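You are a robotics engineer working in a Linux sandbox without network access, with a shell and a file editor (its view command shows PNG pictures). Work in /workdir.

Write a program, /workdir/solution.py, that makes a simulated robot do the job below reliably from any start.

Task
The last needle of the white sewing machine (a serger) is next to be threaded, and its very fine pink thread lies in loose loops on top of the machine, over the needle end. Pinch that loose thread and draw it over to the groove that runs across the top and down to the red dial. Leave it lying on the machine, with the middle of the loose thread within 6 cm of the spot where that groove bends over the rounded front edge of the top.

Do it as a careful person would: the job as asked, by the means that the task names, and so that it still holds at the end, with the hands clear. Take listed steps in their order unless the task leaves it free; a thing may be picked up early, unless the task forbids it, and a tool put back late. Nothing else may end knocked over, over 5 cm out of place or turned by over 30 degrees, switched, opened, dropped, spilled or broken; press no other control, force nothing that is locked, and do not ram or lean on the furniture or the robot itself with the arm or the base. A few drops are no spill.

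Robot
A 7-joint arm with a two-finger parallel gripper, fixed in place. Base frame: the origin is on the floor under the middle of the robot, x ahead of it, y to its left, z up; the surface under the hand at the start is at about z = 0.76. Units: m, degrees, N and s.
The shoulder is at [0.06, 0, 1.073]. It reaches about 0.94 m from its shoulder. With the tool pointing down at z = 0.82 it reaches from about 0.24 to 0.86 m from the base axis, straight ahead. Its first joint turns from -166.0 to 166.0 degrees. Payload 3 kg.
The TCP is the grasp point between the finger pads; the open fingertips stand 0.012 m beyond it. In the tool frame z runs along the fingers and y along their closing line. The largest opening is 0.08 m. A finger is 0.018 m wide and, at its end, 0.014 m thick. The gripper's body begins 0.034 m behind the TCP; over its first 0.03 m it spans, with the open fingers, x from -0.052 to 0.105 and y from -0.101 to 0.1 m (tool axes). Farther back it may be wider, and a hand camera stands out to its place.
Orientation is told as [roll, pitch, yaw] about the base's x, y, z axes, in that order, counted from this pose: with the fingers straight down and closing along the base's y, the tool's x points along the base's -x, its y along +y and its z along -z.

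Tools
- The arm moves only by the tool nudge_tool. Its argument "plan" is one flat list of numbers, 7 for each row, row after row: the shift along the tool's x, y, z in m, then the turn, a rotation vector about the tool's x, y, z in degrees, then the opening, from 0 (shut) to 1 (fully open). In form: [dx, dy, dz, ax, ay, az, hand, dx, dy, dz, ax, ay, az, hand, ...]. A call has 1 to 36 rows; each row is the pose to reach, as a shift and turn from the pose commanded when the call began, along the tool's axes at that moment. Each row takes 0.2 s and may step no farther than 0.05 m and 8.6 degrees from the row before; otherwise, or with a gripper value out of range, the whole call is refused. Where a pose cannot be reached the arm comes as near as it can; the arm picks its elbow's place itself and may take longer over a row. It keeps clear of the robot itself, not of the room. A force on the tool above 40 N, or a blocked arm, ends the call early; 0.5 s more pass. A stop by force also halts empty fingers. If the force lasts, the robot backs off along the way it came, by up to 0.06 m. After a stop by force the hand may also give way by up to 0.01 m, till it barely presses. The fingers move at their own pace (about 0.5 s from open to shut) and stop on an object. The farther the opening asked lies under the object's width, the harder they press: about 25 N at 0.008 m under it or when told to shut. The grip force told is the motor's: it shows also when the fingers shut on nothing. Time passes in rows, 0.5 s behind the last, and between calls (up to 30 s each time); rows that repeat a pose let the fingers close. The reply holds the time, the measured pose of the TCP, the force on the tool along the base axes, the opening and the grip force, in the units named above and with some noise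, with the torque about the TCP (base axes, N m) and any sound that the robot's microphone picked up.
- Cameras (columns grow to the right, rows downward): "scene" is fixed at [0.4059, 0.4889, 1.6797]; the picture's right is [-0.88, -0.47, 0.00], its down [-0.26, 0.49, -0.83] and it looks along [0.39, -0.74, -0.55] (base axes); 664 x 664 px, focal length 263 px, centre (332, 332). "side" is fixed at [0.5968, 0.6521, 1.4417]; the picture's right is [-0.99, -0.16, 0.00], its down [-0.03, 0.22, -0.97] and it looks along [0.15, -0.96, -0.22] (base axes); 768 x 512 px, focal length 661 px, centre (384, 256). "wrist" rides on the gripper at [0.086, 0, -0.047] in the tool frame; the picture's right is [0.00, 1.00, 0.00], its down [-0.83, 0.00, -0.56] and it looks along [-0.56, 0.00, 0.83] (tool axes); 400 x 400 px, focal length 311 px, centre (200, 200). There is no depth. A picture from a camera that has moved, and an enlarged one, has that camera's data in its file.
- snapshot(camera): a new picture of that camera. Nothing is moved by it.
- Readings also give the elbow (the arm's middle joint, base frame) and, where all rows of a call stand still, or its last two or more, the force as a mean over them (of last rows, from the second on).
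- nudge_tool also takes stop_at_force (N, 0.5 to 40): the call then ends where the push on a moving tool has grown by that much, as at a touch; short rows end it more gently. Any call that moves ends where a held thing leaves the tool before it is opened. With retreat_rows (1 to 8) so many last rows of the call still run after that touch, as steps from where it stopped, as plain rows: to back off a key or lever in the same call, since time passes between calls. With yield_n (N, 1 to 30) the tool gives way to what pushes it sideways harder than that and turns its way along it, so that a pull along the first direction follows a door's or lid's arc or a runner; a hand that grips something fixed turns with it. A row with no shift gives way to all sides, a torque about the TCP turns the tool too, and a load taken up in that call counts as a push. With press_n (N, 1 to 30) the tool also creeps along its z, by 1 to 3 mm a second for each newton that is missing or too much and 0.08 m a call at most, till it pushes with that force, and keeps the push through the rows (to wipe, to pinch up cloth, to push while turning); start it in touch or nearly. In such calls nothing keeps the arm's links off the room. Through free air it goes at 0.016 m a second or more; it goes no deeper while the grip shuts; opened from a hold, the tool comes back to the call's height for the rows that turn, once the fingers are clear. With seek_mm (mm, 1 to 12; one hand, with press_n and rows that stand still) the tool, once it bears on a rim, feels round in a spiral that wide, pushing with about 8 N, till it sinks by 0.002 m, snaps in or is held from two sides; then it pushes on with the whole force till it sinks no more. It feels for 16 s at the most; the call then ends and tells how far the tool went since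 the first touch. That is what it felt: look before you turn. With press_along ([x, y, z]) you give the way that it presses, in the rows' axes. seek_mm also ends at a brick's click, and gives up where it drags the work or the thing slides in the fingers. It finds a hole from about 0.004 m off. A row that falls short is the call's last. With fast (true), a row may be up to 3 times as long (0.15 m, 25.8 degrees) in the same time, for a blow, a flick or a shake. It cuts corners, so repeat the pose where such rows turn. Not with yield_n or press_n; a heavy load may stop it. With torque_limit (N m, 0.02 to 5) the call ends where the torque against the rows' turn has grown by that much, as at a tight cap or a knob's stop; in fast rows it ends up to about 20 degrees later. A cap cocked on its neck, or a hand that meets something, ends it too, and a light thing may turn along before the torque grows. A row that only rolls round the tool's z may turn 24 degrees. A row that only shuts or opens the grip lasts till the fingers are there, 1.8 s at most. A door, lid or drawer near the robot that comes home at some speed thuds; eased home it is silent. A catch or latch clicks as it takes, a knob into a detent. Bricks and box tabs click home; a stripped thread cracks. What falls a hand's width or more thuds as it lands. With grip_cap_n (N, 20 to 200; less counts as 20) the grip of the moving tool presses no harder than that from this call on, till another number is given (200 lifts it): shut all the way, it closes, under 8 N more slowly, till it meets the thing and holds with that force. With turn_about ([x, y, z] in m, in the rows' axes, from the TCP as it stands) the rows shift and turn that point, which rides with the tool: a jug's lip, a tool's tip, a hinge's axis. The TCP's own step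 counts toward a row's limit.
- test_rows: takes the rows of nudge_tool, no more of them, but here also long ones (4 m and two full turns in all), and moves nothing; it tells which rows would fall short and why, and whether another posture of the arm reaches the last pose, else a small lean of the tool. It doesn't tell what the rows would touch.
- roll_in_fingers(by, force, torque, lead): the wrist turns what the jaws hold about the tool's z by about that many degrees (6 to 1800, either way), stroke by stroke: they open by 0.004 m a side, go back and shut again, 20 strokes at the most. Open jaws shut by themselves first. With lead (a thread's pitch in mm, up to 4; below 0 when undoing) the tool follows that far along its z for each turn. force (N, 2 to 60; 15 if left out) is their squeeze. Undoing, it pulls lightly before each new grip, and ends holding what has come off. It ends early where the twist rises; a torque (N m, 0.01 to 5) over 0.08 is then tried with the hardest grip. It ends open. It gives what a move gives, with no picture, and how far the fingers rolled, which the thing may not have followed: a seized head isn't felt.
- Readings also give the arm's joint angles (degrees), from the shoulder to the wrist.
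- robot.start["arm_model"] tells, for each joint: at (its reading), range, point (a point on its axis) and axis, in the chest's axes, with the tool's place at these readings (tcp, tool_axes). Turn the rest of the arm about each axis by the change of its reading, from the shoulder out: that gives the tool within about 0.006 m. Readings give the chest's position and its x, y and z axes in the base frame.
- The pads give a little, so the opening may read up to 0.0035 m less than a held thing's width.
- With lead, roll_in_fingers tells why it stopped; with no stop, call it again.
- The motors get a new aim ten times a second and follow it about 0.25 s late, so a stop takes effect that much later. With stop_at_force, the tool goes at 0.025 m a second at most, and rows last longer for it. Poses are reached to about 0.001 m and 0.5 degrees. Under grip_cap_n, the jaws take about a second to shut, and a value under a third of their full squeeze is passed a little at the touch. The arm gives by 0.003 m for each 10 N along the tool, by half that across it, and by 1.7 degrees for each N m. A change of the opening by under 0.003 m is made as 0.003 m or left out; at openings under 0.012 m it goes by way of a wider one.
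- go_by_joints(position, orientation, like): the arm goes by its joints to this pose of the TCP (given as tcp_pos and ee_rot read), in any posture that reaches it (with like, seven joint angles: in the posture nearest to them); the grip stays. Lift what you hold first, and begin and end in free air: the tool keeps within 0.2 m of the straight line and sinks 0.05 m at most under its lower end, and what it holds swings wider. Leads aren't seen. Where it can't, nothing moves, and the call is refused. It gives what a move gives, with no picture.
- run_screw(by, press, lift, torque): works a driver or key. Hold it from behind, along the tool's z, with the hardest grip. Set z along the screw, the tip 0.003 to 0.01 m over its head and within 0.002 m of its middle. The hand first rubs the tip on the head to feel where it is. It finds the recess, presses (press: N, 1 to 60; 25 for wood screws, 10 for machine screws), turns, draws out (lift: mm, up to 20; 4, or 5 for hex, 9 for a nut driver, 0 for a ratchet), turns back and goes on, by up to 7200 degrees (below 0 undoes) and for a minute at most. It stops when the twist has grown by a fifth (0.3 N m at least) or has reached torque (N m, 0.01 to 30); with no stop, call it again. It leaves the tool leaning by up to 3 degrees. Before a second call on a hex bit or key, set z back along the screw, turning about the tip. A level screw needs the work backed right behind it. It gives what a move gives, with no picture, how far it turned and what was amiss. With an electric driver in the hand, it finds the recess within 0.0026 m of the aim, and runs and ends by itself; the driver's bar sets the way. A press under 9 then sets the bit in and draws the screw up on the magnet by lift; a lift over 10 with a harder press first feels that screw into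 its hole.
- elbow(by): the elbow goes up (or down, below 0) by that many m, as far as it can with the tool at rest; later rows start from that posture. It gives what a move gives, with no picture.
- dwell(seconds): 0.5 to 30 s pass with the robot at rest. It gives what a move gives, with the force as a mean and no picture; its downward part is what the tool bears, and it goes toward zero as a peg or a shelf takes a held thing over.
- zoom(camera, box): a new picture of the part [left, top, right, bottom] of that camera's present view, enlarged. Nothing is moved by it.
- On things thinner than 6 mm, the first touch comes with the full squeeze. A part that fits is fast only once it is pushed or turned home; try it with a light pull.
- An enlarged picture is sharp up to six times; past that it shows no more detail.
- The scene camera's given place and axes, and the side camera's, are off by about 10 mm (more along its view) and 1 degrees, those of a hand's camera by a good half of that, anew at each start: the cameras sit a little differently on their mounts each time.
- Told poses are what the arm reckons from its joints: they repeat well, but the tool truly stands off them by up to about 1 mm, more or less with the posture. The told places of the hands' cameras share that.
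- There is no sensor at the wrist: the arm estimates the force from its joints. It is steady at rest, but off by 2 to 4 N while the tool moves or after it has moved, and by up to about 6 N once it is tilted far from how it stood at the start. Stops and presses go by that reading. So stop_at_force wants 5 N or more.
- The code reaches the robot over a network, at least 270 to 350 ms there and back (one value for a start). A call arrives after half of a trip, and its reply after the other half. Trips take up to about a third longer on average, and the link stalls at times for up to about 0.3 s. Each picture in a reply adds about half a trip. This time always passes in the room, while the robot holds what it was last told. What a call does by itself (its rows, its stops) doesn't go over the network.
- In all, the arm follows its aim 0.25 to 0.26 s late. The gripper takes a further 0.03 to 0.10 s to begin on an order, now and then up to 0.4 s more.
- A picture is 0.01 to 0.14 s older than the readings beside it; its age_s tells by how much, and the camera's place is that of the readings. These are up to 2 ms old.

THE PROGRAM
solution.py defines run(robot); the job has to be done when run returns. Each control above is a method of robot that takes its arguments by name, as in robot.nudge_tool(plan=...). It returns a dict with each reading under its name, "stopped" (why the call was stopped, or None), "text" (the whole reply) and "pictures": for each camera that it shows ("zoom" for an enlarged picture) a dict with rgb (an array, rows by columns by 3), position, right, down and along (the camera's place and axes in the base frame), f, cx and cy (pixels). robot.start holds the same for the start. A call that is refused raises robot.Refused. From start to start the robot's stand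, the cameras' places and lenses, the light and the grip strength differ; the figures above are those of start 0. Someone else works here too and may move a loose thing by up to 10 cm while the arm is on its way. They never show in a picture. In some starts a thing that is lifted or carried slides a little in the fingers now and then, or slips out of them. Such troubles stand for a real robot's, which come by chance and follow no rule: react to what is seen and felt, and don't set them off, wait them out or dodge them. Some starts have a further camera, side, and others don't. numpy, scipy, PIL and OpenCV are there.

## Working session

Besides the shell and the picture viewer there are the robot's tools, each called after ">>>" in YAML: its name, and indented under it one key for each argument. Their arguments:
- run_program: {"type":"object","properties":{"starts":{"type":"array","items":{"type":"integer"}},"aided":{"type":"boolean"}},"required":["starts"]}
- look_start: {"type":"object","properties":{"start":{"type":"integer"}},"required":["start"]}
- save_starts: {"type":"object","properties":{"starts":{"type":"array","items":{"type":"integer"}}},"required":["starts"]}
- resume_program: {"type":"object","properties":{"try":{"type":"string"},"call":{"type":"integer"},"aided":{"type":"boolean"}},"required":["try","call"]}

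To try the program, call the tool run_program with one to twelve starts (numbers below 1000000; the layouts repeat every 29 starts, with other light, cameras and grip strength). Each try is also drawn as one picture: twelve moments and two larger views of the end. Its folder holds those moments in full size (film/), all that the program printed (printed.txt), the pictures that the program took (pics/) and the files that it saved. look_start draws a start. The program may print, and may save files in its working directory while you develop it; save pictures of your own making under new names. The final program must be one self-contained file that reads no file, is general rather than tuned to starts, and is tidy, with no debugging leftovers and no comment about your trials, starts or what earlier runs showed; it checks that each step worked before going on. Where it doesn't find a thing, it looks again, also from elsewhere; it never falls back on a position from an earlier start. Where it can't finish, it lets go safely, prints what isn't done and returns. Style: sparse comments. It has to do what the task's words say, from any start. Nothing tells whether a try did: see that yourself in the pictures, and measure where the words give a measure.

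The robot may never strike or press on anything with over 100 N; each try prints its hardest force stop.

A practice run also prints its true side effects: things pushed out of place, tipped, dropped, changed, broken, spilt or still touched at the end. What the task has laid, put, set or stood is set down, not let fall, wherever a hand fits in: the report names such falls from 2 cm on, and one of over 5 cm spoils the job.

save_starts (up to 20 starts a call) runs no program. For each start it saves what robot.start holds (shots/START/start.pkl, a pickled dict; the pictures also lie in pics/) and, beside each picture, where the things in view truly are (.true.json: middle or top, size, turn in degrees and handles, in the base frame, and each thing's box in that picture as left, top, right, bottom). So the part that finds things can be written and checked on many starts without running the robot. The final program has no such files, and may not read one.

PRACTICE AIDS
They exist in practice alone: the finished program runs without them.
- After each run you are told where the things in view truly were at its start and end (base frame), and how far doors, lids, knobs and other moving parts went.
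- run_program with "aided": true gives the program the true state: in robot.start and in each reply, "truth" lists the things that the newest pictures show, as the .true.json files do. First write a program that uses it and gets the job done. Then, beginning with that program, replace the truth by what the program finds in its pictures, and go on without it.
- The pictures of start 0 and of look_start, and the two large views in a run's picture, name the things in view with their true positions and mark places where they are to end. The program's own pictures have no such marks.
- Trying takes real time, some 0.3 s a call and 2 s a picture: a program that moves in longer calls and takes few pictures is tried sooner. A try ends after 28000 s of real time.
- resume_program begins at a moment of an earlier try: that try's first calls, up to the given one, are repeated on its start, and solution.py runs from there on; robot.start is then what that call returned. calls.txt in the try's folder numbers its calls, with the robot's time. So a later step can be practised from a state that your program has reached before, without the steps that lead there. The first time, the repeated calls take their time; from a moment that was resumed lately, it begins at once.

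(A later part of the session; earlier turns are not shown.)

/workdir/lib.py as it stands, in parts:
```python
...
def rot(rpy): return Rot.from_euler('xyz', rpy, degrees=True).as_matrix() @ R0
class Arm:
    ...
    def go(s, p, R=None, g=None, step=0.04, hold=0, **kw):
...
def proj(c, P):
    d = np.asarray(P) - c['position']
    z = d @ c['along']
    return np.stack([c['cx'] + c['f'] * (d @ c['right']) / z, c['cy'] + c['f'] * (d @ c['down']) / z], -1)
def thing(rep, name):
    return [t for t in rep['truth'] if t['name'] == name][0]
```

>>> resume_program:
  try: "runs/011_start11"
  call: 16
  aided: true

```text
start 11: the program ran to its end; ended at 98 s after 32 calls; force stops 0; side effects: none; picture: runs/013_start11/film.png
truly, at the start (base frame, m): pink thread middle [0.767, 0.055, 1.075]; serger middle [0.796, -0.052, 1.005], turned -90.0 degrees
truly, at the end (base frame, m): pink thread middle [0.742, 0.044, 1.023]; serger middle [0.796, -0.052, 1.005], turned -90.0 degrees; red tension dial middle [0.691, -0.022, 1.026], turned to 0.0 degrees (shut -60.0, open 60.0); foot pressure dial middle [0.758, 0.157, 1.018], turned to -0.0 degrees (shut -60.0, open 60.0); green tension dial middle [0.691, -0.048, 1.026], turned to 0.0 degrees (shut -60.0, open 60.0); mast thread middle [0.862, -0.038, 1.158]; yellow tension dial middle [0.691, -0.075, 1.026], turned to 0.0 degrees (shut -60.0, open 60.0); mast thread middle [0.862, -0.083, 1.158]; blue tension dial middle [0.691, -0.101, 1.026], turned to 0.0 degrees (shut -60.0, open 60.0); feed thread middle [0.923, -0.04, 1.066]; mast thread middle [0.862, -0.129, 1.158]; presser foot middle [0.739, 0.064, 0.886], slid to -0.0004 (shut -0.001, open 0.005); feed thread middle [0.926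, -0.105, 1.066]; mast thread middle [0.862, -0.175, 1.158]; feed thread middle [0.923, -0.17, 1.066]; workbook middle [0.927, 0.169, 0.897], turned -90.0 degrees
truly, parts that move: foot pressure dial turns from -60 (shut) to 60 (open) degrees: -0 at the start, -0 to -0 on the way, -0 at the end; needle air button slides from 0 (shut) to 3 (open) mm: -0 at the start, -0 to -0 on the way, -0 at the end; red tension dial turns from -60 (shut) to 60 (open) degrees: -0 at the start, -0 to -0 on the way, 0 at the end; green tension dial turns from -60 (shut) to 60 (open) degrees: -0 at the start, -0 to -0 on the way, 0 at the end; yellow tension dial turns from -60 (shut) to 60 (open) degrees: -0 at the start, -0 to -0 on the way, 0 at the end; blue tension dial turns from -60 (shut) to 60 (open) degrees: -0 at the start, -0 to -0 on the way, 0 at the end; presser foot slides from -1 (shut) to 5 (open) mm: -0 at the start, -0.4 to -0 on the way, -0.4 at the end; looper fine-tuning knob turns from -90 (shut) to 50 (open) degrees: -0 at the start, -0 to -0 on the way, -0 at the end
start [0.764, 0.052, 1.077] 1.101 | shake [0.764, 0.052, 1.077] 1.101 | spread [0.763, 0.052, 1.076] 1.098 | wipex [0.765, 0.057, 1.076] 1.098 | wipe-x [0.765, 0.048, 1.076] 1.099 | reclose [0.766, 0.048, 1.076] 1.099 | 0.003 0.0038 0.0; 0.002 0.0013 0.6; 0.0015 0.0007 1.0; 0.0012 0.0 1.1; 0.001 0.0 0.0; 0.0005 0.0 0.1;
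```

>>> resume_program:
  try: "runs/010_start24"
  call: 26
  aided: true

```text
start 24: the program ran to its end; ended at 74 s after 25 calls; force stops 0; side effects: none; picture: runs/014_start24/film.png
truly, at the start (base frame, m): pink thread middle [0.767, 0.055, 1.075]; serger middle [0.796, -0.052, 1.005], turned -90.0 degrees; blue tension dial middle [0.691, -0.101, 1.026], turned to -0.0 degrees (shut -60.0, open 60.0); yellow tension dial middle [0.691, -0.075, 1.026], turned to -0.0 degrees (shut -60.0, open 60.0); green tension dial middle [0.691, -0.048, 1.026], turned to -0.0 degrees (shut -60.0, open 60.0)
truly, at the end (base frame, m): pink thread middle [0.753, -0.028, 1.074]; serger middle [0.796, -0.052, 1.005], turned -90.0 degrees; green tension dial middle [0.691, -0.048, 1.026], turned to -0.0 degrees (shut -60.0, open 60.0); red tension dial middle [0.691, -0.022, 1.026], turned to -0.0 degrees (shut -60.0, open 60.0); yellow tension dial middle [0.691, -0.075, 1.026], turned to -0.0 degrees (shut -60.0, open 60.0); blue tension dial middle [0.691, -0.101, 1.026], turned to -0.0 degrees (shut -60.0, open 60.0); mast thread middle [0.862, -0.038, 1.158]; mast thread middle [0.862, -0.083, 1.158]; mast thread middle [0.862, -0.129, 1.158]; mast thread middle [0.862, -0.175, 1.158]; feed thread middle [0.923, -0.04, 1.066]; foot pressure dial middle [0.758, 0.157, 1.018], turned to -0.0 degrees (shut -60.0, open 60.0); looper fine-tuning knob middle [0.749, -0.035, 0.878], turned to -0.0 degrees (shut -90.0, open 50.0); stitch length dial middle [0.766, -0.137, 0.89], turned to 0.0 degrees (shut -60.0, open 60.0); presser foot middle [0.739, 0.064, 0.887], slid to -0.0002 (shut -0.001, open 0.005); looper air button middle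 [0.714, -0.085, 0.86], slid to -0.0 (shut 0.0, open 0.002)
truly, parts that move: blue tension dial turns from -60 (shut) to 60 (open) degrees: -0 at the start, -0 to -0 on the way, -0 at the end; yellow tension dial turns from -60 (shut) to 60 (open) degrees: -0 at the start, -0 to -0 on the way, -0 at the end; green tension dial turns from -60 (shut) to 60 (open) degrees: -0 at the start, -0 to -0 on the way, -0 at the end; red tension dial turns from -60 (shut) to 60 (open) degrees: -0 at the start, -0 to -0 on the way, -0 at the end; foot pressure dial turns from -60 (shut) to 60 (open) degrees: -0 at the start, -0 to -0 on the way, -0 at the end; looper fine-tuning knob turns from -90 (shut) to 50 (open) degrees: -0 at the start, -0 to -0 on the way, -0 at the end; stitch length dial turns from -60 (shut) to 60 (open) degrees: 0 at the start, 0 to 0 on the way, 0 at the end; presser foot slides from -1 (shut) to 5 (open) mm: -0.1 at the start, -0.2 to -0.1 on the way, -0.2 at the end
start [0.758, -0.028, 1.076] 1.101 | shake [0.758, -0.028, 1.076] 1.1 | spread [0.76, -0.03, 1.076] 1.098 | wipex [0.753, -0.028, 1.074] 1.078 | 0.003 0.0026 0.0; 0.002 0.0013 0.0; 0.0015 0.0 21.5; 0.0012 0.0 23.6; 0.001 0.0 23.3; 0.0005 0.0 23.4;
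```

```bash
cd /workdir; cat > e10.py <<'E'
# name: pitch, press, final g
VAR = {'flat': (0, 5, 0), 'p20': (20, 5, 0), 'nopress': (0, 0, 0), 'gentle': (0, 5, 0.0205), 'p8': (8, 5, 0)}
REC = ['shake', 'wipe', 'pin', 'twist', 'regrip']
def run(robot):
    import json
    a = Arm(robot)
    s = np.array(thing(robot.start, 'serger')['centre']) - [0.846, -0.102, 1.005]
    k0 = int(abs(robot.start['tcp_pos'][1]) * 1e4)
    R = rot([0, 0, -90])
    a.go(s + [0.77, 0.05, 1.16], R, 1)
    robot.zoom(camera='wrist', box=[0, 0, 400, 400])
    res = []; nrec = k0
    def sync():
        a.p = np.array(a.last['tcp_pos'])
    def touch(p):
        a.go(p + [0, 0, 0.007], step=0.02)
        a.go(p + [0, 0, -0.006], step=0.002, stop_at_force=5)
    for k in range(12):
        name = list(VAR)[(k0 + k) % len(VAR)]; pitch, press, g = VAR[name]
        Rp = Rot.from_euler('x', pitch, degrees=True).as_matrix() @ R
        p = s + [0.811, 0.04 - 0.015 * (k % 2), 1.087]
        a.go(p + [0, 0, 0.012], Rp, g=1, step=0.02)
        touch(p)
        rec = dict(v=name, k=k, stops=[])
        if press: r = a.go(a.p, g=g, hold=2, press_n=press, grip_cap_n=20)
        else: r = a.go(a.p, g=g, hold=2, grip_cap_n=20)
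        if r['stopped']: rec['stops'].append(('close', r['stopped'][:90]))
        sync(); p = a.p.copy(); rec.update(op=r['opening'], gf=r['grasp_force'])
        r = a.go(p + [-0.003, -0.015, 0.024], step=0.006)
        if r['stopped']: rec['stops'].append(('lift', r['stopped'][:90]))
        th = thing(r, 'pink thread'); rec['lift'] = (round(th['centre'][2] - 1.075, 3), round(th['top_z'] - 1.075, 3))
        r = a.go(p + [0, 0.003, 0.007], R, step=0.004)
        if r['stopped']: rec['stops'].append(('lower', r['stopped'][:90]))
        a.go(a.p, g=0.3, hold=1)
        up = p + [-0.003, 0, 0.028]
        def stuck():
            return thing(a.go(up, R, g=0.3, step=0.01, hold=2), 'pink thread')['top_z'] > 1.092
        rec['stuck'] = stuck(); rec['rec'] = []; st = rec['stuck']
        res.append(rec)
        while st and len(rec['rec']) < 8:
            m = REC[nrec % len(REC)]; nrec += 1
            if m == 'shake':
                robot.nudge_tool(plan=[0, 0.012, -0.006, 0, 0, 0, 0.3, 0, -0.012, 0.01, 0, 0, 0, 0.3] * 3 + [0, 0, 0, 0, 0, 0, 0.3])
            if m == 'wipe':
                touch(p); a.go(a.p + [0, -0.012, 0], step=0.004, press_n=5); sync(); a.go(a.p + [0, 0.02, 0], step=0.004, press_n=5); sync()
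            if m == 'pin':
                a.go(up, g=0.05); touch(p); a.go(a.p, g=0.5, hold=1, press_n=8); sync()
            if m == 'twist':
                touch(p); a.go(a.p, rot([0, 0, -55]), press_n=5); sync()
            if m == 'regrip':
                a.go(up - [0, 0, 0.015], g=0, hold=2); a.go(a.p, g=0.3, hold=1)
            if a.last['stopped'] and 'limit' in a.last['stopped']: rec['stops'].append((m, a.last['stopped'][:90]))
            st = stuck(); rec['rec'].append((m, not st))
        c = thing(a.last, 'pink thread')['centre'] - s; rec['c'] = list(np.round(c, 3))
        json.dump(res, open('res.json', 'w'))
        if st or abs(c[0] - 0.812) > 0.025 or c[2] < 1.072: break
    a.go(a.p + [-0.2, 0, 0.1]); a.go(a.p + [-0.15, 0.1, 0], rot([0, 0, -120]))
    robot.zoom(camera='wrist', box=[0, 0, 40, 40])
E
cat lib.py e10.py > solution.py; cat > st.py <<'E'
import json,glob,sys,collections
R=[]
for pat in sys.argv[1:]:
    for f in sorted(glob.glob(f'runs/{pat}*/res.json')):
        for r in json.load(open(f)): r['f']=f.split('/')[1]; R.append(r)
for v in sorted(set(r['v'] for r in R)):
    q=[r for r in R if r['v']==v]
    print(v,len(q),'held',sum(r['lift'][1]>0.014 for r in q),'heldwell',sum(r['lift'][0]>=0.004 for r in q),'stuck',sum(r['stuck'] for r in q),'stops',[(r['f'],r['k'],s[0],s[1][-40:]) for r in q for s in r['stops']])
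c=collections.defaultdict(list)
for r in R:
    for m,ok in r['rec']: c[m].append(ok)
    if r['rec']: print(r['f'],r['k'],r['v'],r['op'],r['gf'],[m+('+' if ok else '') for m,ok in r['rec']])
print({m:(sum(v),len(v)) for m,v in c.items()})
E
```

```text
(no output)
```

>>> run_program:
  starts: [13,14,15,16,17,18,19,20,22,23]
  aided: true

```text
start 13: the program ran to its end; ended at 178 s after 95 calls; force stops 0; side effects: none; picture: runs/015_start13/film.png
truly, at the start (base frame, m): pink thread middle [0.767, 0.105, 1.075]; serger middle [0.796, -0.002, 1.005], turned -90.0 degrees
truly, at the end (base frame, m): pink thread middle [0.705, 0.041, 0.931]; serger middle [0.796, -0.002, 1.005], turned -90.0 degrees; red tension dial middle [0.691, 0.028, 1.026], turned to -0.0 degrees (shut -60.0, open 60.0); foot pressure dial middle [0.758, 0.207, 1.018], turned to -0.0 degrees (shut -60.0, open 60.0); green tension dial middle [0.691, 0.001, 1.026], turned to -0.0 degrees (shut -60.0, open 60.0); yellow tension dial middle [0.691, -0.025, 1.026], turned to -0.0 degrees (shut -60.0, open 60.0); blue tension dial middle [0.691, -0.051, 1.026], turned to -0.0 degrees (shut -60.0, open 60.0)
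truly, parts that move: foot pressure dial turns from -60 (shut) to 60 (open) degrees: -0 at the start, -0 to -0 on the way, -0 at the end; needle air button slides from 0 (shut) to 3 (open) mm: -0 at the start, -0 to -0 on the way, -0 at the end; red tension dial turns from -60 (shut) to 60 (open) degrees: -0 at the start, -0 to -0 on the way, -0 at the end; green tension dial turns from -60 (shut) to 60 (open) degrees: -0 at the start, -0 to -0 on the way, -0 at the end; yellow tension dial turns from -60 (shut) to 60 (open) degrees: -0 at the start, -0 to -0 on the way, -0 at the end; blue tension dial turns from -60 (shut) to 60 (open) degrees: -0 at the start, -0 to -0 on the way, -0 at the end; presser foot slides from -1 (shut) to 5 (open) mm: -0 at the start, -0.7 to -0 on the way, -0.7 at the end; feed dog slides from -3 (shut) to 3 (open) mm: 0 at the start, 0 to 0 on the way, 0 at the end

start 14: the program ran to its end; ended at 224 s after 108 calls; force stops 0; side effects: none; picture: runs/015_start14/film.png
truly, at the start (base frame, m): pink thread middle [0.767, 0.055, 1.075]; serger middle [0.796, -0.052, 1.005], turned -90.0 degrees
truly, at the end (base frame, m): pink thread middle [0.769, 0.071, 1.075]; serger middle [0.796, -0.052, 1.005], turned -90.0 degrees; red tension dial middle [0.691, -0.022, 1.026], turned to -0.0 degrees (shut -60.0, open 60.0); foot pressure dial middle [0.758, 0.157, 1.018], turned to -0.0 degrees (shut -60.0, open 60.0); green tension dial middle [0.691, -0.048, 1.026], turned to -0.0 degrees (shut -60.0, open 60.0); yellow tension dial middle [0.691, -0.075, 1.026], turned to -0.0 degrees (shut -60.0, open 60.0); blue tension dial middle [0.691, -0.101, 1.026], turned to -0.0 degrees (shut -60.0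, open 60.0)
truly, parts that move: foot pressure dial turns from -60 (shut) to 60 (open) degrees: -0 at the start, -0 to -0 on the way, -0 at the end; needle air button slides from 0 (shut) to 3 (open) mm: -0 at the start, -0 to -0 on the way, -0 at the end; red tension dial turns from -60 (shut) to 60 (open) degrees: -0 at the start, -0 to -0 on the way, -0 at the end; green tension dial turns from -60 (shut) to 60 (open) degrees: -0 at the start, -0 to -0 on the way, -0 at the end; yellow tension dial turns from -60 (shut) to 60 (open) degrees: -0 at the start, -0 to -0 on the way, -0 at the end; blue tension dial turns from -60 (shut) to 60 (open) degrees: -0 at the start, -0 to -0 on the way, -0 at the end; presser foot slides from -1 (shut) to 5 (open) mm: -0 at the start, -0.7 to -0 on the way, -0.7 at the end; looper fine-tuning knob turns from -90 (shut) to 50 (open) degrees: -0 at the start, -0 to -0 on the way, -0 at the end

start 15: the program ran to its end; ended at 220 s after 123 calls; force stops 0; side effects: none; picture: runs/015_start15/film.png
truly, at the start (base frame, m): pink thread middle [0.817, 0.005, 1.075]; serger middle [0.845, -0.102, 1.005], turned -90.0 degrees
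truly, at the end (base frame, m): pink thread middle [0.818, 0.003, 1.075]; serger middle [0.845, -0.102, 1.005], turned -90.0 degrees; needle air button middle [0.746, 0.06, 0.983], slid to -0.0 (shut 0.0, open 0.003); red tension dial middle [0.741, -0.072, 1.026], turned to -0.0 degrees (shut -60.0, open 60.0); foot pressure dial middle [0.808, 0.107, 1.018], turned to -0.0 degrees (shut -60.0, open 60.0); green tension dial middle [0.741, -0.099, 1.026], turned to -0.0 degrees (shut -60.0, open 60.0); yellow tension dial middle [0.741, -0.125, 1.026], turned to -0.0 degrees (shut -60.0, open 60.0); blue tension dial middle [0.741, -0.151, 1.026], turned to -0.0 degrees (shut -60.0, open 60.0); needle bar middle [0.771, 0.012, 0.927], slid to 0.0 (shut 0.0, open 0.025)
truly, parts that move: foot pressure dial turns from -60 (shut) to 60 (open) degrees: -0 at the start, -0 to -0 on the way, -0 at the end; needle air button slides from 0 (shut) to 3 (open) mm: -0 at the start, -0 to -0 on the way, -0 at the end; red tension dial turns from -60 (shut) to 60 (open) degrees: -0 at the start, -0 to -0 on the way, -0 at the end; green tension dial turns from -60 (shut) to 60 (open) degrees: -0 at the start, -0 to -0 on the way, -0 at the end; yellow tension dial turns from -60 (shut) to 60 (open) degrees: -0 at the start, -0 to -0 on the way, -0 at the end; needle bar slides from 0 (shut) to 25 (open) mm: 0 at the start, 0 to 0 on the way, 0 at the end; blue tension dial turns from -60 (shut) to 60 (open) degrees: -0 at the start, -0 to -0 on the way, -0 at the end; presser foot slides from -1 (shut) to 5 (open) mm: -0 at the start, -0.6 to -0 on the way, -0.6 at the end

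start 16: the program ran to its end; ended at 212 s after 111 calls; force stops 0; side effects: none; picture: runs/015_start16/film.png
truly, at the start (base frame, m): pink thread middle [0.767, 0.105, 1.075]; serger middle [0.796, -0.002, 1.005], turned -90.0 degrees
truly, at the end (base frame, m): pink thread middle [0.761, 0.12, 1.075]; serger middle [0.796, -0.002, 1.005], turned -90.0 degrees; needle air button middle [0.696, 0.16, 0.983], slid to -0.0 (shut 0.0, open 0.003); red tension dial middle [0.691, 0.028, 1.026], turned to -0.0 degrees (shut -60.0, open 60.0); foot pressure dial middle [0.758, 0.207, 1.018], turned to -0.0 degrees (shut -60.0, open 60.0); green tension dial middle [0.691, 0.002, 1.026], turned to -0.0 degrees (shut -60.0, open 60.0); yellow tension dial middle [0.691, -0.025, 1.026], turned to -0.0 degrees (shut -60.0, open 60.0); blue tension dial middle [0.691, -0.051, 1.026], turned to -0.0 degrees (shut -60.0, open 60.0)
truly, parts that move: foot pressure dial turns from -60 (shut) to 60 (open) degrees: -0 at the start, -0 to -0 on the way, -0 at the end; needle air button slides from 0 (shut) to 3 (open) mm: -0 at the start, -0 to -0 on the way, -0 at the end; red tension dial turns from -60 (shut) to 60 (open) degrees: -0 at the start, -0 to -0 on the way, -0 at the end; green tension dial turns from -60 (shut) to 60 (open) degrees: -0 at the start, -0 to -0 on the way, -0 at the end; yellow tension dial turns from -60 (shut) to 60 (open) degrees: -0 at the start, -0 to -0 on the way, -0 at the end; blue tension dial turns from -60 (shut) to 60 (open) degrees: -0 at the start, -0 to -0 on the way, -0 at the end; presser foot slides from -1 (shut) to 5 (open) mm: -0 at the start, -0.6 to -0 on the way, -0.6 at the end; feed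 dog slides from -3 (shut) to 3 (open) mm: 0 at the start, 0 to 0 on the way, 0 at the end

start 17: the program ran to its end; ended at 190 s after 101 calls; force stops 1, the hardest at 149 N; side effects: none; picture: runs/015_start17/film.png
truly, at the start (base frame, m): pink thread middle [0.767, 0.055, 1.075]; serger middle [0.795, -0.052, 1.005], turned -90.0 degrees
truly, at the end (base frame, m): pink thread middle [0.758, 0.056, 1.075]; serger middle [0.795, -0.052, 1.005], turned -90.0 degrees; foot pressure dial middle [0.758, 0.157, 1.018], turned to -0.0 degrees (shut -60.0, open 60.0); green tension dial middle [0.691, -0.049, 1.026], turned to -0.0 degrees (shut -60.0, open 60.0); blue tension dial middle [0.691, -0.101, 1.026], turned to -0.0 degrees (shut -60.0, open 60.0)
truly, parts that move: foot pressure dial turns from -60 (shut) to 60 (open) degrees: -0 at the start, -0 to -0 on the way, -0 at the end; needle air button slides from 0 (shut) to 3 (open) mm: -0 at the start, -0 to -0 on the way, -0 at the end; red tension dial turns from -60 (shut) to 60 (open) degrees: -0 at the start, -0 to -0 on the way, -0 at the end; green tension dial turns from -60 (shut) to 60 (open) degrees: -0 at the start, -0 to -0 on the way, -0 at the end; yellow tension dial turns from -60 (shut) to 60 (open) degrees: -0 at the start, -0 to -0 on the way, -0 at the end; blue tension dial turns from -60 (shut) to 60 (open) degrees: -0 at the start, -0 to -0 on the way, -0 at the end; presser foot slides from -1 (shut) to 5 (open) mm: -0 at the start, -0.5 to -0 on the way, -0.5 at the end; feed dog slides from -3 (shut) to 3 (open) mm: 0 at the start, 0 to 0 on the way, 0 at the end

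start 18: the program ran to its end; ended at 216 s after 101 calls; force stops 0; side effects: none; picture: runs/015_start18/film.png
truly, at the start (base frame, m): pink thread middle [0.817, 0.005, 1.075]; serger middle [0.846, -0.102, 1.005], turned -90.0 degrees
truly, at the end (base frame, m): pink thread middle [0.811, 0.016, 1.075]; serger middle [0.846, -0.102, 1.005], turned -90.0 degrees; red tension dial middle [0.741, -0.072, 1.026], turned to -0.0 degrees (shut -60.0, open 60.0); foot pressure dial middle [0.808, 0.107, 1.018], turned to 0.0 degrees (shut -60.0, open 60.0); green tension dial middle [0.741, -0.098, 1.026], turned to -0.0 degrees (shut -60.0, open 60.0); yellow tension dial middle [0.741, -0.125, 1.026], turned to -0.0 degrees (shut -60.0, open 60.0); blue tension dial middle [0.741, -0.151, 1.026], turned to -0.0 degrees (shut -60.0, open 60.0)
truly, parts that move: foot pressure dial turns from -60 (shut) to 60 (open) degrees: -0 at the start, -0 to -0 on the way, 0 at the end; needle air button slides from 0 (shut) to 3 (open) mm: -0 at the start, -0 to -0 on the way, -0 at the end; red tension dial turns from -60 (shut) to 60 (open) degrees: -0 at the start, -0 to -0 on the way, -0 at the end; green tension dial turns from -60 (shut) to 60 (open) degrees: -0 at the start, -0 to -0 on the way, -0 at the end; yellow tension dial turns from -60 (shut) to 60 (open) degrees: -0 at the start, -0 to -0 on the way, -0 at the end; blue tension dial turns from -60 (shut) to 60 (open) degrees: -0 at the start, -0 to -0 on the way, -0 at the end; presser foot slides from -1 (shut) to 5 (open) mm: -0 at the start, -0.6 to -0 on the way, -0.6 at the end; feed dog slides from -3 (shut) to 3 (open) mm: 0 at the start, 0 to 0 on the way, 0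 at the end

start 19: the program ran to its end; ended at 228 s after 106 calls; force stops 0; side effects: none; picture: runs/015_start19/film.png
truly, at the start (base frame, m): pink thread middle [0.767, 0.105, 1.075]; serger middle [0.796, -0.002, 1.005], turned -90.0 degrees
truly, at the end (base frame, m): pink thread middle [0.763, 0.108, 1.075]; serger middle [0.796, -0.002, 1.005], turned -90.0 degrees; red tension dial middle [0.691, 0.028, 1.026], turned to 0.0 degrees (shut -60.0, open 60.0); foot pressure dial middle [0.758, 0.207, 1.018], turned to -0.0 degrees (shut -60.0, open 60.0); green tension dial middle [0.691, 0.001, 1.026], turned to 0.0 degrees (shut -60.0, open 60.0); yellow tension dial middle [0.691, -0.025, 1.026], turned to 0.0 degrees (shut -60.0, open 60.0); blue tension dial middle [0.691, -0.051, 1.026], turned to 0.0 degrees (shut -60.0, open 60.0)
truly, parts that move: foot pressure dial turns from -60 (shut) to 60 (open) degrees: -0 at the start, -0 to -0 on the way, -0 at the end; needle air button slides from 0 (shut) to 3 (open) mm: -0 at the start, -0 to -0 on the way, -0 at the end; red tension dial turns from -60 (shut) to 60 (open) degrees: -0 at the start, -0 to -0 on the way, 0 at the end; green tension dial turns from -60 (shut) to 60 (open) degrees: -0 at the start, -0 to -0 on the way, 0 at the end; yellow tension dial turns from -60 (shut) to 60 (open) degrees: -0 at the start, -0 to -0 on the way, 0 at the end; blue tension dial turns from -60 (shut) to 60 (open) degrees: -0 at the start, -0 to -0 on the way, 0 at the end; presser foot slides from -1 (shut) to 5 (open) mm: -0 at the start, -0.6 to -0 on the way, -0.6 at the end; looper fine-tuning knob turns from -90 (shut) to 50 (open) degrees: -0 at the start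, -0 to -0 on the way, -0 at the end

start 20: the program ran to its end; ended at 208 s after 101 calls; force stops 0; side effects: none; picture: runs/015_start20/film.png
truly, at the start (base frame, m): pink thread middle [0.767, 0.055, 1.075]; serger middle [0.795, -0.052, 1.005], turned -90.0 degrees
truly, at the end (base frame, m): pink thread middle [0.759, 0.061, 1.075]; serger middle [0.795, -0.052, 1.005], turned -90.0 degrees; needle air button middle [0.696, 0.11, 0.983], slid to -0.0 (shut 0.0, open 0.003); red tension dial middle [0.691, -0.022, 1.026], turned to 0.0 degrees (shut -60.0, open 60.0); foot pressure dial middle [0.758, 0.157, 1.018], turned to -0.0 degrees (shut -60.0, open 60.0); green tension dial middle [0.691, -0.049, 1.026], turned to 0.0 degrees (shut -60.0, open 60.0); yellow tension dial middle [0.691, -0.075, 1.026], turned to 0.0 degrees (shut -60.0, open 60.0); blue tension dial middle [0.691, -0.101, 1.026], turned to 0.0 degrees (shut -60.0, open 60.0)
truly, parts that move: foot pressure dial turns from -60 (shut) to 60 (open) degrees: -0 at the start, -0 to -0 on the way, -0 at the end; needle air button slides from 0 (shut) to 3 (open) mm: -0 at the start, -0 to -0 on the way, -0 at the end; red tension dial turns from -60 (shut) to 60 (open) degrees: -0 at the start, -0 to -0 on the way, 0 at the end; green tension dial turns from -60 (shut) to 60 (open) degrees: -0 at the start, -0 to -0 on the way, 0 at the end; yellow tension dial turns from -60 (shut) to 60 (open) degrees: -0 at the start, -0 to -0 on the way, 0 at the end; needle bar slides from 0 (shut) to 25 (open) mm: 0 at the start, 0 to 0 on the way, 0 at the end; blue tension dial turns from -60 (shut) to 60 (open) degrees: -0 at the start, -0 to -0 on the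 way, 0 at the end; presser foot slides from -1 (shut) to 5 (open) mm: -0 at the start, -0.6 to -0 on the way, -0.6 at the end

start 22: the program ran to its end; ended at 224 s after 106 calls; force stops 0; side effects: none; picture: runs/015_start22/film.png
truly, at the start (base frame, m): pink thread middle [0.767, 0.055, 1.075]; serger middle [0.795, -0.052, 1.005], turned -90.0 degrees
truly, at the end (base frame, m): pink thread middle [0.766, 0.063, 1.075]; serger middle [0.795, -0.052, 1.005], turned -90.0 degrees; red tension dial middle [0.691, -0.022, 1.026], turned to -0.0 degrees (shut -60.0, open 60.0); foot pressure dial middle [0.758, 0.157, 1.018], turned to -0.0 degrees (shut -60.0, open 60.0); green tension dial middle [0.691, -0.049, 1.026], turned to -0.0 degrees (shut -60.0, open 60.0); yellow tension dial middle [0.691, -0.075, 1.026], turned to -0.0 degrees (shut -60.0, open 60.0); blue tension dial middle [0.691, -0.101, 1.026], turned to -0.0 degrees (shut -60.0, open 60.0)
truly, parts that move: foot pressure dial turns from -60 (shut) to 60 (open) degrees: -0 at the start, -0 to -0 on the way, -0 at the end; needle air button slides from 0 (shut) to 3 (open) mm: -0 at the start, -0 to -0 on the way, -0 at the end; red tension dial turns from -60 (shut) to 60 (open) degrees: -0 at the start, -0 to -0 on the way, -0 at the end; green tension dial turns from -60 (shut) to 60 (open) degrees: -0 at the start, -0 to -0 on the way, -0 at the end; yellow tension dial turns from -60 (shut) to 60 (open) degrees: -0 at the start, -0 to -0 on the way, -0 at the end; blue tension dial turns from -60 (shut) to 60 (open) degrees: -0 at the start, -0 to -0 on the way, -0 at the end; presser foot slides from -1 (shut) to 5 (open) mm: -0 at the start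, -0.6 to -0 on the way, -0.6 at the end; looper fine-tuning knob turns from -90 (shut) to 50 (open) degrees: -0 at the start, -0 to -0 on the way, -0 at the end

start 23: the program ran to its end; ended at 249 s after 124 calls; force stops 0; side effects: none; picture: runs/015_start23/film.png
truly, at the start (base frame, m): pink thread middle [0.767, 0.055, 1.075]; serger middle [0.796, -0.052, 1.005], turned -90.0 degrees
truly, at the end (base frame, m): pink thread middle [0.76, 0.07, 1.076]; serger middle [0.796, -0.052, 1.005], turned -90.0 degrees; red tension dial middle [0.691, -0.022, 1.026], turned to -0.0 degrees (shut -60.0, open 60.0); foot pressure dial middle [0.758, 0.157, 1.018], turned to -0.0 degrees (shut -60.0, open 60.0); green tension dial middle [0.691, -0.048, 1.026], turned to -0.0 degrees (shut -60.0, open 60.0); yellow tension dial middle [0.691, -0.075, 1.026], turned to -0.0 degrees (shut -60.0, open 60.0); blue tension dial middle [0.691, -0.101, 1.026], turned to -0.0 degrees (shut -60.0, open 60.0)
truly, parts that move: foot pressure dial turns from -60 (shut) to 60 (open) degrees: -0 at the start, -0 to -0 on the way, -0 at the end; needle air button slides from 0 (shut) to 3 (open) mm: -0 at the start, -0 to -0 on the way, -0 at the end; red tension dial turns from -60 (shut) to 60 (open) degrees: -0 at the start, -0 to -0 on the way, -0 at the end; green tension dial turns from -60 (shut) to 60 (open) degrees: -0 at the start, -0 to -0 on the way, -0 at the end; yellow tension dial turns from -60 (shut) to 60 (open) degrees: -0 at the start, -0 to -0 on the way, -0 at the end; blue tension dial turns from -60 (shut) to 60 (open) degrees: -0 at the start, -0 to -0 on the way, -0 at the end; presser foot slides from -1 (shut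) to 5 (open) mm: -0 at the start, -0.8 to -0 on the way, -0.8 at the end; looper fine-tuning knob turns from -90 (shut) to 50 (open) degrees: -0 at the start, -0 to -0 on the way, 0 at the end
```

```bash
cd /workdir; python3 st.py 015
```

```text
flat 20 held 20 heldwell 20 stuck 4 stops []
gentle 24 held 24 heldwell 24 stuck 0 stops [('015_start13', 3, 'close', 'e commanded pose is now the measured one'), ('015_start14', 10, 'close', 'e commanded pose is now the measured one')]
nopress 25 held 25 heldwell 25 stuck 2 stops []
p20 22 held 15 heldwell 10 stuck 0 stops [('015_start16', 0, 'lift', 'e commanded pose is now the measured one')]
p8 22 held 21 heldwell 16 stuck 4 stops []
015_start13 2 nopress 0.0 28.4 ['shake', 'wipe', 'pin', 'twist', 'regrip+']
015_start13 4 p8 0.0 25.7 ['shake', 'wipe', 'pin', 'twist', 'regrip', 'shake', 'wipe', 'pin']
015_start14 6 p8 0.0 14.8 ['twist', 'regrip+']
015_start15 1 flat 0.0 17.6 ['regrip', 'shake', 'wipe', 'pin+']
015_start15 5 p8 0.0 16.8 ['twist', 'regrip+']
015_start16 1 nopress 0.0 21.2 ['wipe', 'pin+']
015_start19 8 flat 0.0 34.9 ['pin+']
015_start22 3 flat 0.0 35.7 ['pin+']
015_start23 1 p8 0.0 27.8 ['twist+']
015_start23 2 flat 0.0 17.9 ['regrip', 'shake', 'wipe', 'pin', 'twist+']
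{'shake': (0, 5), 'wipe': (0, 6), 'pin': (4, 8), 'twist': (2, 6), 'regrip': (3, 6)}
```

```bash
cd /workdir; grep -n -B3 -A2 "stopped in row [0-9]*: the force on the tool p" runs/015_start17/log.txt | cut -c1-190; python3 - <<'E'
import json,glob
for f in sorted(glob.glob('runs/015*/res.json')):
    R=json.load(open(f))
    print(f[5:16],[(r['k'],r['op'],r['gf'],r['lift'][0]) for r in R if r['v']=='gentle'], [s for r in R for s in r['stops']], len(R))
E
grep -h "stopped" runs/015*/log.txt | sed 's/.*stopped in row [0-9]*//' | sort | uniq -c
```

```text
61-go [0.7601 0.0748 1.0879] 118.2 [0.7606, 0.075, 1.0879] [0.2, 8.0, -90.1] F [0.1, 1.9, 5.3] op 0.0 16.4 
62-go [0.7576 0.06   1.1119] 120.1 [0.7561, 0.0672, 1.0971] [-1.2, 8.0, -89.7] F [0.9, 0.8, -2.4] op 0.0 16.8 
63-go [0.7606 0.078  1.0949] 122.4 [0.7612, 0.0608, 1.1005] [0.7, 0.2, -91.4] F [-0.1, 1.3, 0.2] op 0.0 16.5 
64:go [0.7606 0.078  1.0949] 123.6 [0.7576, 0.0856, 1.0869] [-0.6, 0.0, -89.6] F [4.1, -1.6, 8.1] op 0.0246 0.9 stopped in row 1: the force on the tool passed its
65-go [0.7576 0.075  1.1159] 125.7 [0.7587, 0.0726, 1.1157] [-0.6, 0.0, -89.6] F [0.6, 1.9, -1.0] op 0.0235 0.0 
66-go [0.76  0.09  1.099] 127.5 [0.7604, 0.0872, 1.0986] [-0.6, 0.0, -89.6] F [1.4, 2.7, -1.2] op 0.0801 0.0 
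015_start13 [(3, 0.0019, 2.4, 0.012)] [['close', 'stopped in row 2: the held thing left the tool; the commanded pose is now the measured one']] 5
015_start14 [(0, 0.0016, 1.7, 0.008), (5, 0.002, 0.5, 0.008), (10, 0.002, 2.9, 0.019)] [['close', 'stopped in row 3: the held thing left the tool; the commanded pose is now the measured one']] 12
015_start15 [(4, 0.0027, 1.5, 0.006), (9, 0.0015, 0.6, 0.011)] [] 12
015_start16 [(2, 0.002, 2.0, 0.008), (7, 0.0016, 1.4, 0.013)] [['lift', 'stopped in row 3: the held thing left the tool; the commanded pose is now the measured one']] 12
015_start17 [(1, 0.0017, 0.6, 0.007), (6, 0.0017, 2.0, 0.008), (11, 0.002, 1.0, 0.01)] [] 12
015_start18 [(2, 0.0016, 2.4, 0.009), (7, 0.0016, 1.1, 0.01)] [] 12
015_start19 [(1, 0.0016, 3.0, 0.008), (6, 0.0014, 5.1, 0.008), (11, 0.0018, 0.0, 0.007)] [] 12
015_start20 [(2, 0.002, 0.1, 0.006), (7, 0.0017, 1.5, 0.014)] [] 12
015_start22 [(1, 0.0018, 1.8, 0.007), (6, 0.0016, 3.8, 0.011), (11, 0.0021, 0.7, 0.013)] [] 12
015_start23 [(0, 0.002, 0.7, 0.009), (5, 0.002, 0.1, 0.007), (10, 0.0015, 2.6, 0.013)] [] 12
    133 : the force on the tool changed by
      1 : the force on the tool passed its
      3 : the held thing left the tool; th
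```

```bash
cd /workdir; python3 - <<'E'
import pickle, numpy as np, cv2
from lib import proj
import json
crops=[]; vals={k:[] for k in 'bygr'}
for i in range(40):
    s=pickle.load(open(f'shots/{i}/start.pkl','rb')); c=s['pictures']['wrist']
    se=[t for t in json.load(open(f'shots/{i}/pics/000_wrist.true.json'))['things'] if t['name']=='serger'][0]
    red=np.array(se['centre'])+[-0.105,0.030,0.021]
    u,v=proj(c,red+[0,-0.04,0])
    crops.append(cv2.resize(cv2.getRectSubPix(c['rgb'],(80,40),(u,v)),(320,160),interpolation=cv2.INTER_CUBIC))
    hsv=cv2.cvtColor(cv2.GaussianBlur(c['rgb'],(0,0),1).astype(np.float32)/255,cv2.COLOR_RGB2HSV)
    for k,n in enumerate('rgyb'):
        u,v=proj(c,red+[0,-0.0265*k,0]).astype(int)
        if u>3:
            w=hsv[v-3:v+4,u-3:u+4].reshape(-1,3); vals[n].append(w[w[:,1].argmax()])
for n in vals:
    a=np.array(vals[n]); 
    if n=='r': a[:,0]=(a[:,0]+180)%360-180
    print(n,a.min(0).round(2),np.median(a,0).round(2),a.max(0).round(2))
cv2.imwrite('pics/a.png',np.vstack([np.hstack(crops[r*5:r*5+5]) for r in range(8)])[...,::-1])
E
```

```text
b [21.95  0.13  0.05] [2.2286e+02 7.2000e-01 1.8000e-01] [247.5    0.9    0.31]
y [30.    0.25  0.09] [39.3   0.92  0.24] [223.85   0.98   0.44]
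g [35.62  0.11  0.07] [120.     0.66   0.13] [135.56   0.94   0.27]
r [1.33 0.31 0.1 ] [3.56 0.87 0.2 ] [113.33   0.94   0.34]
```

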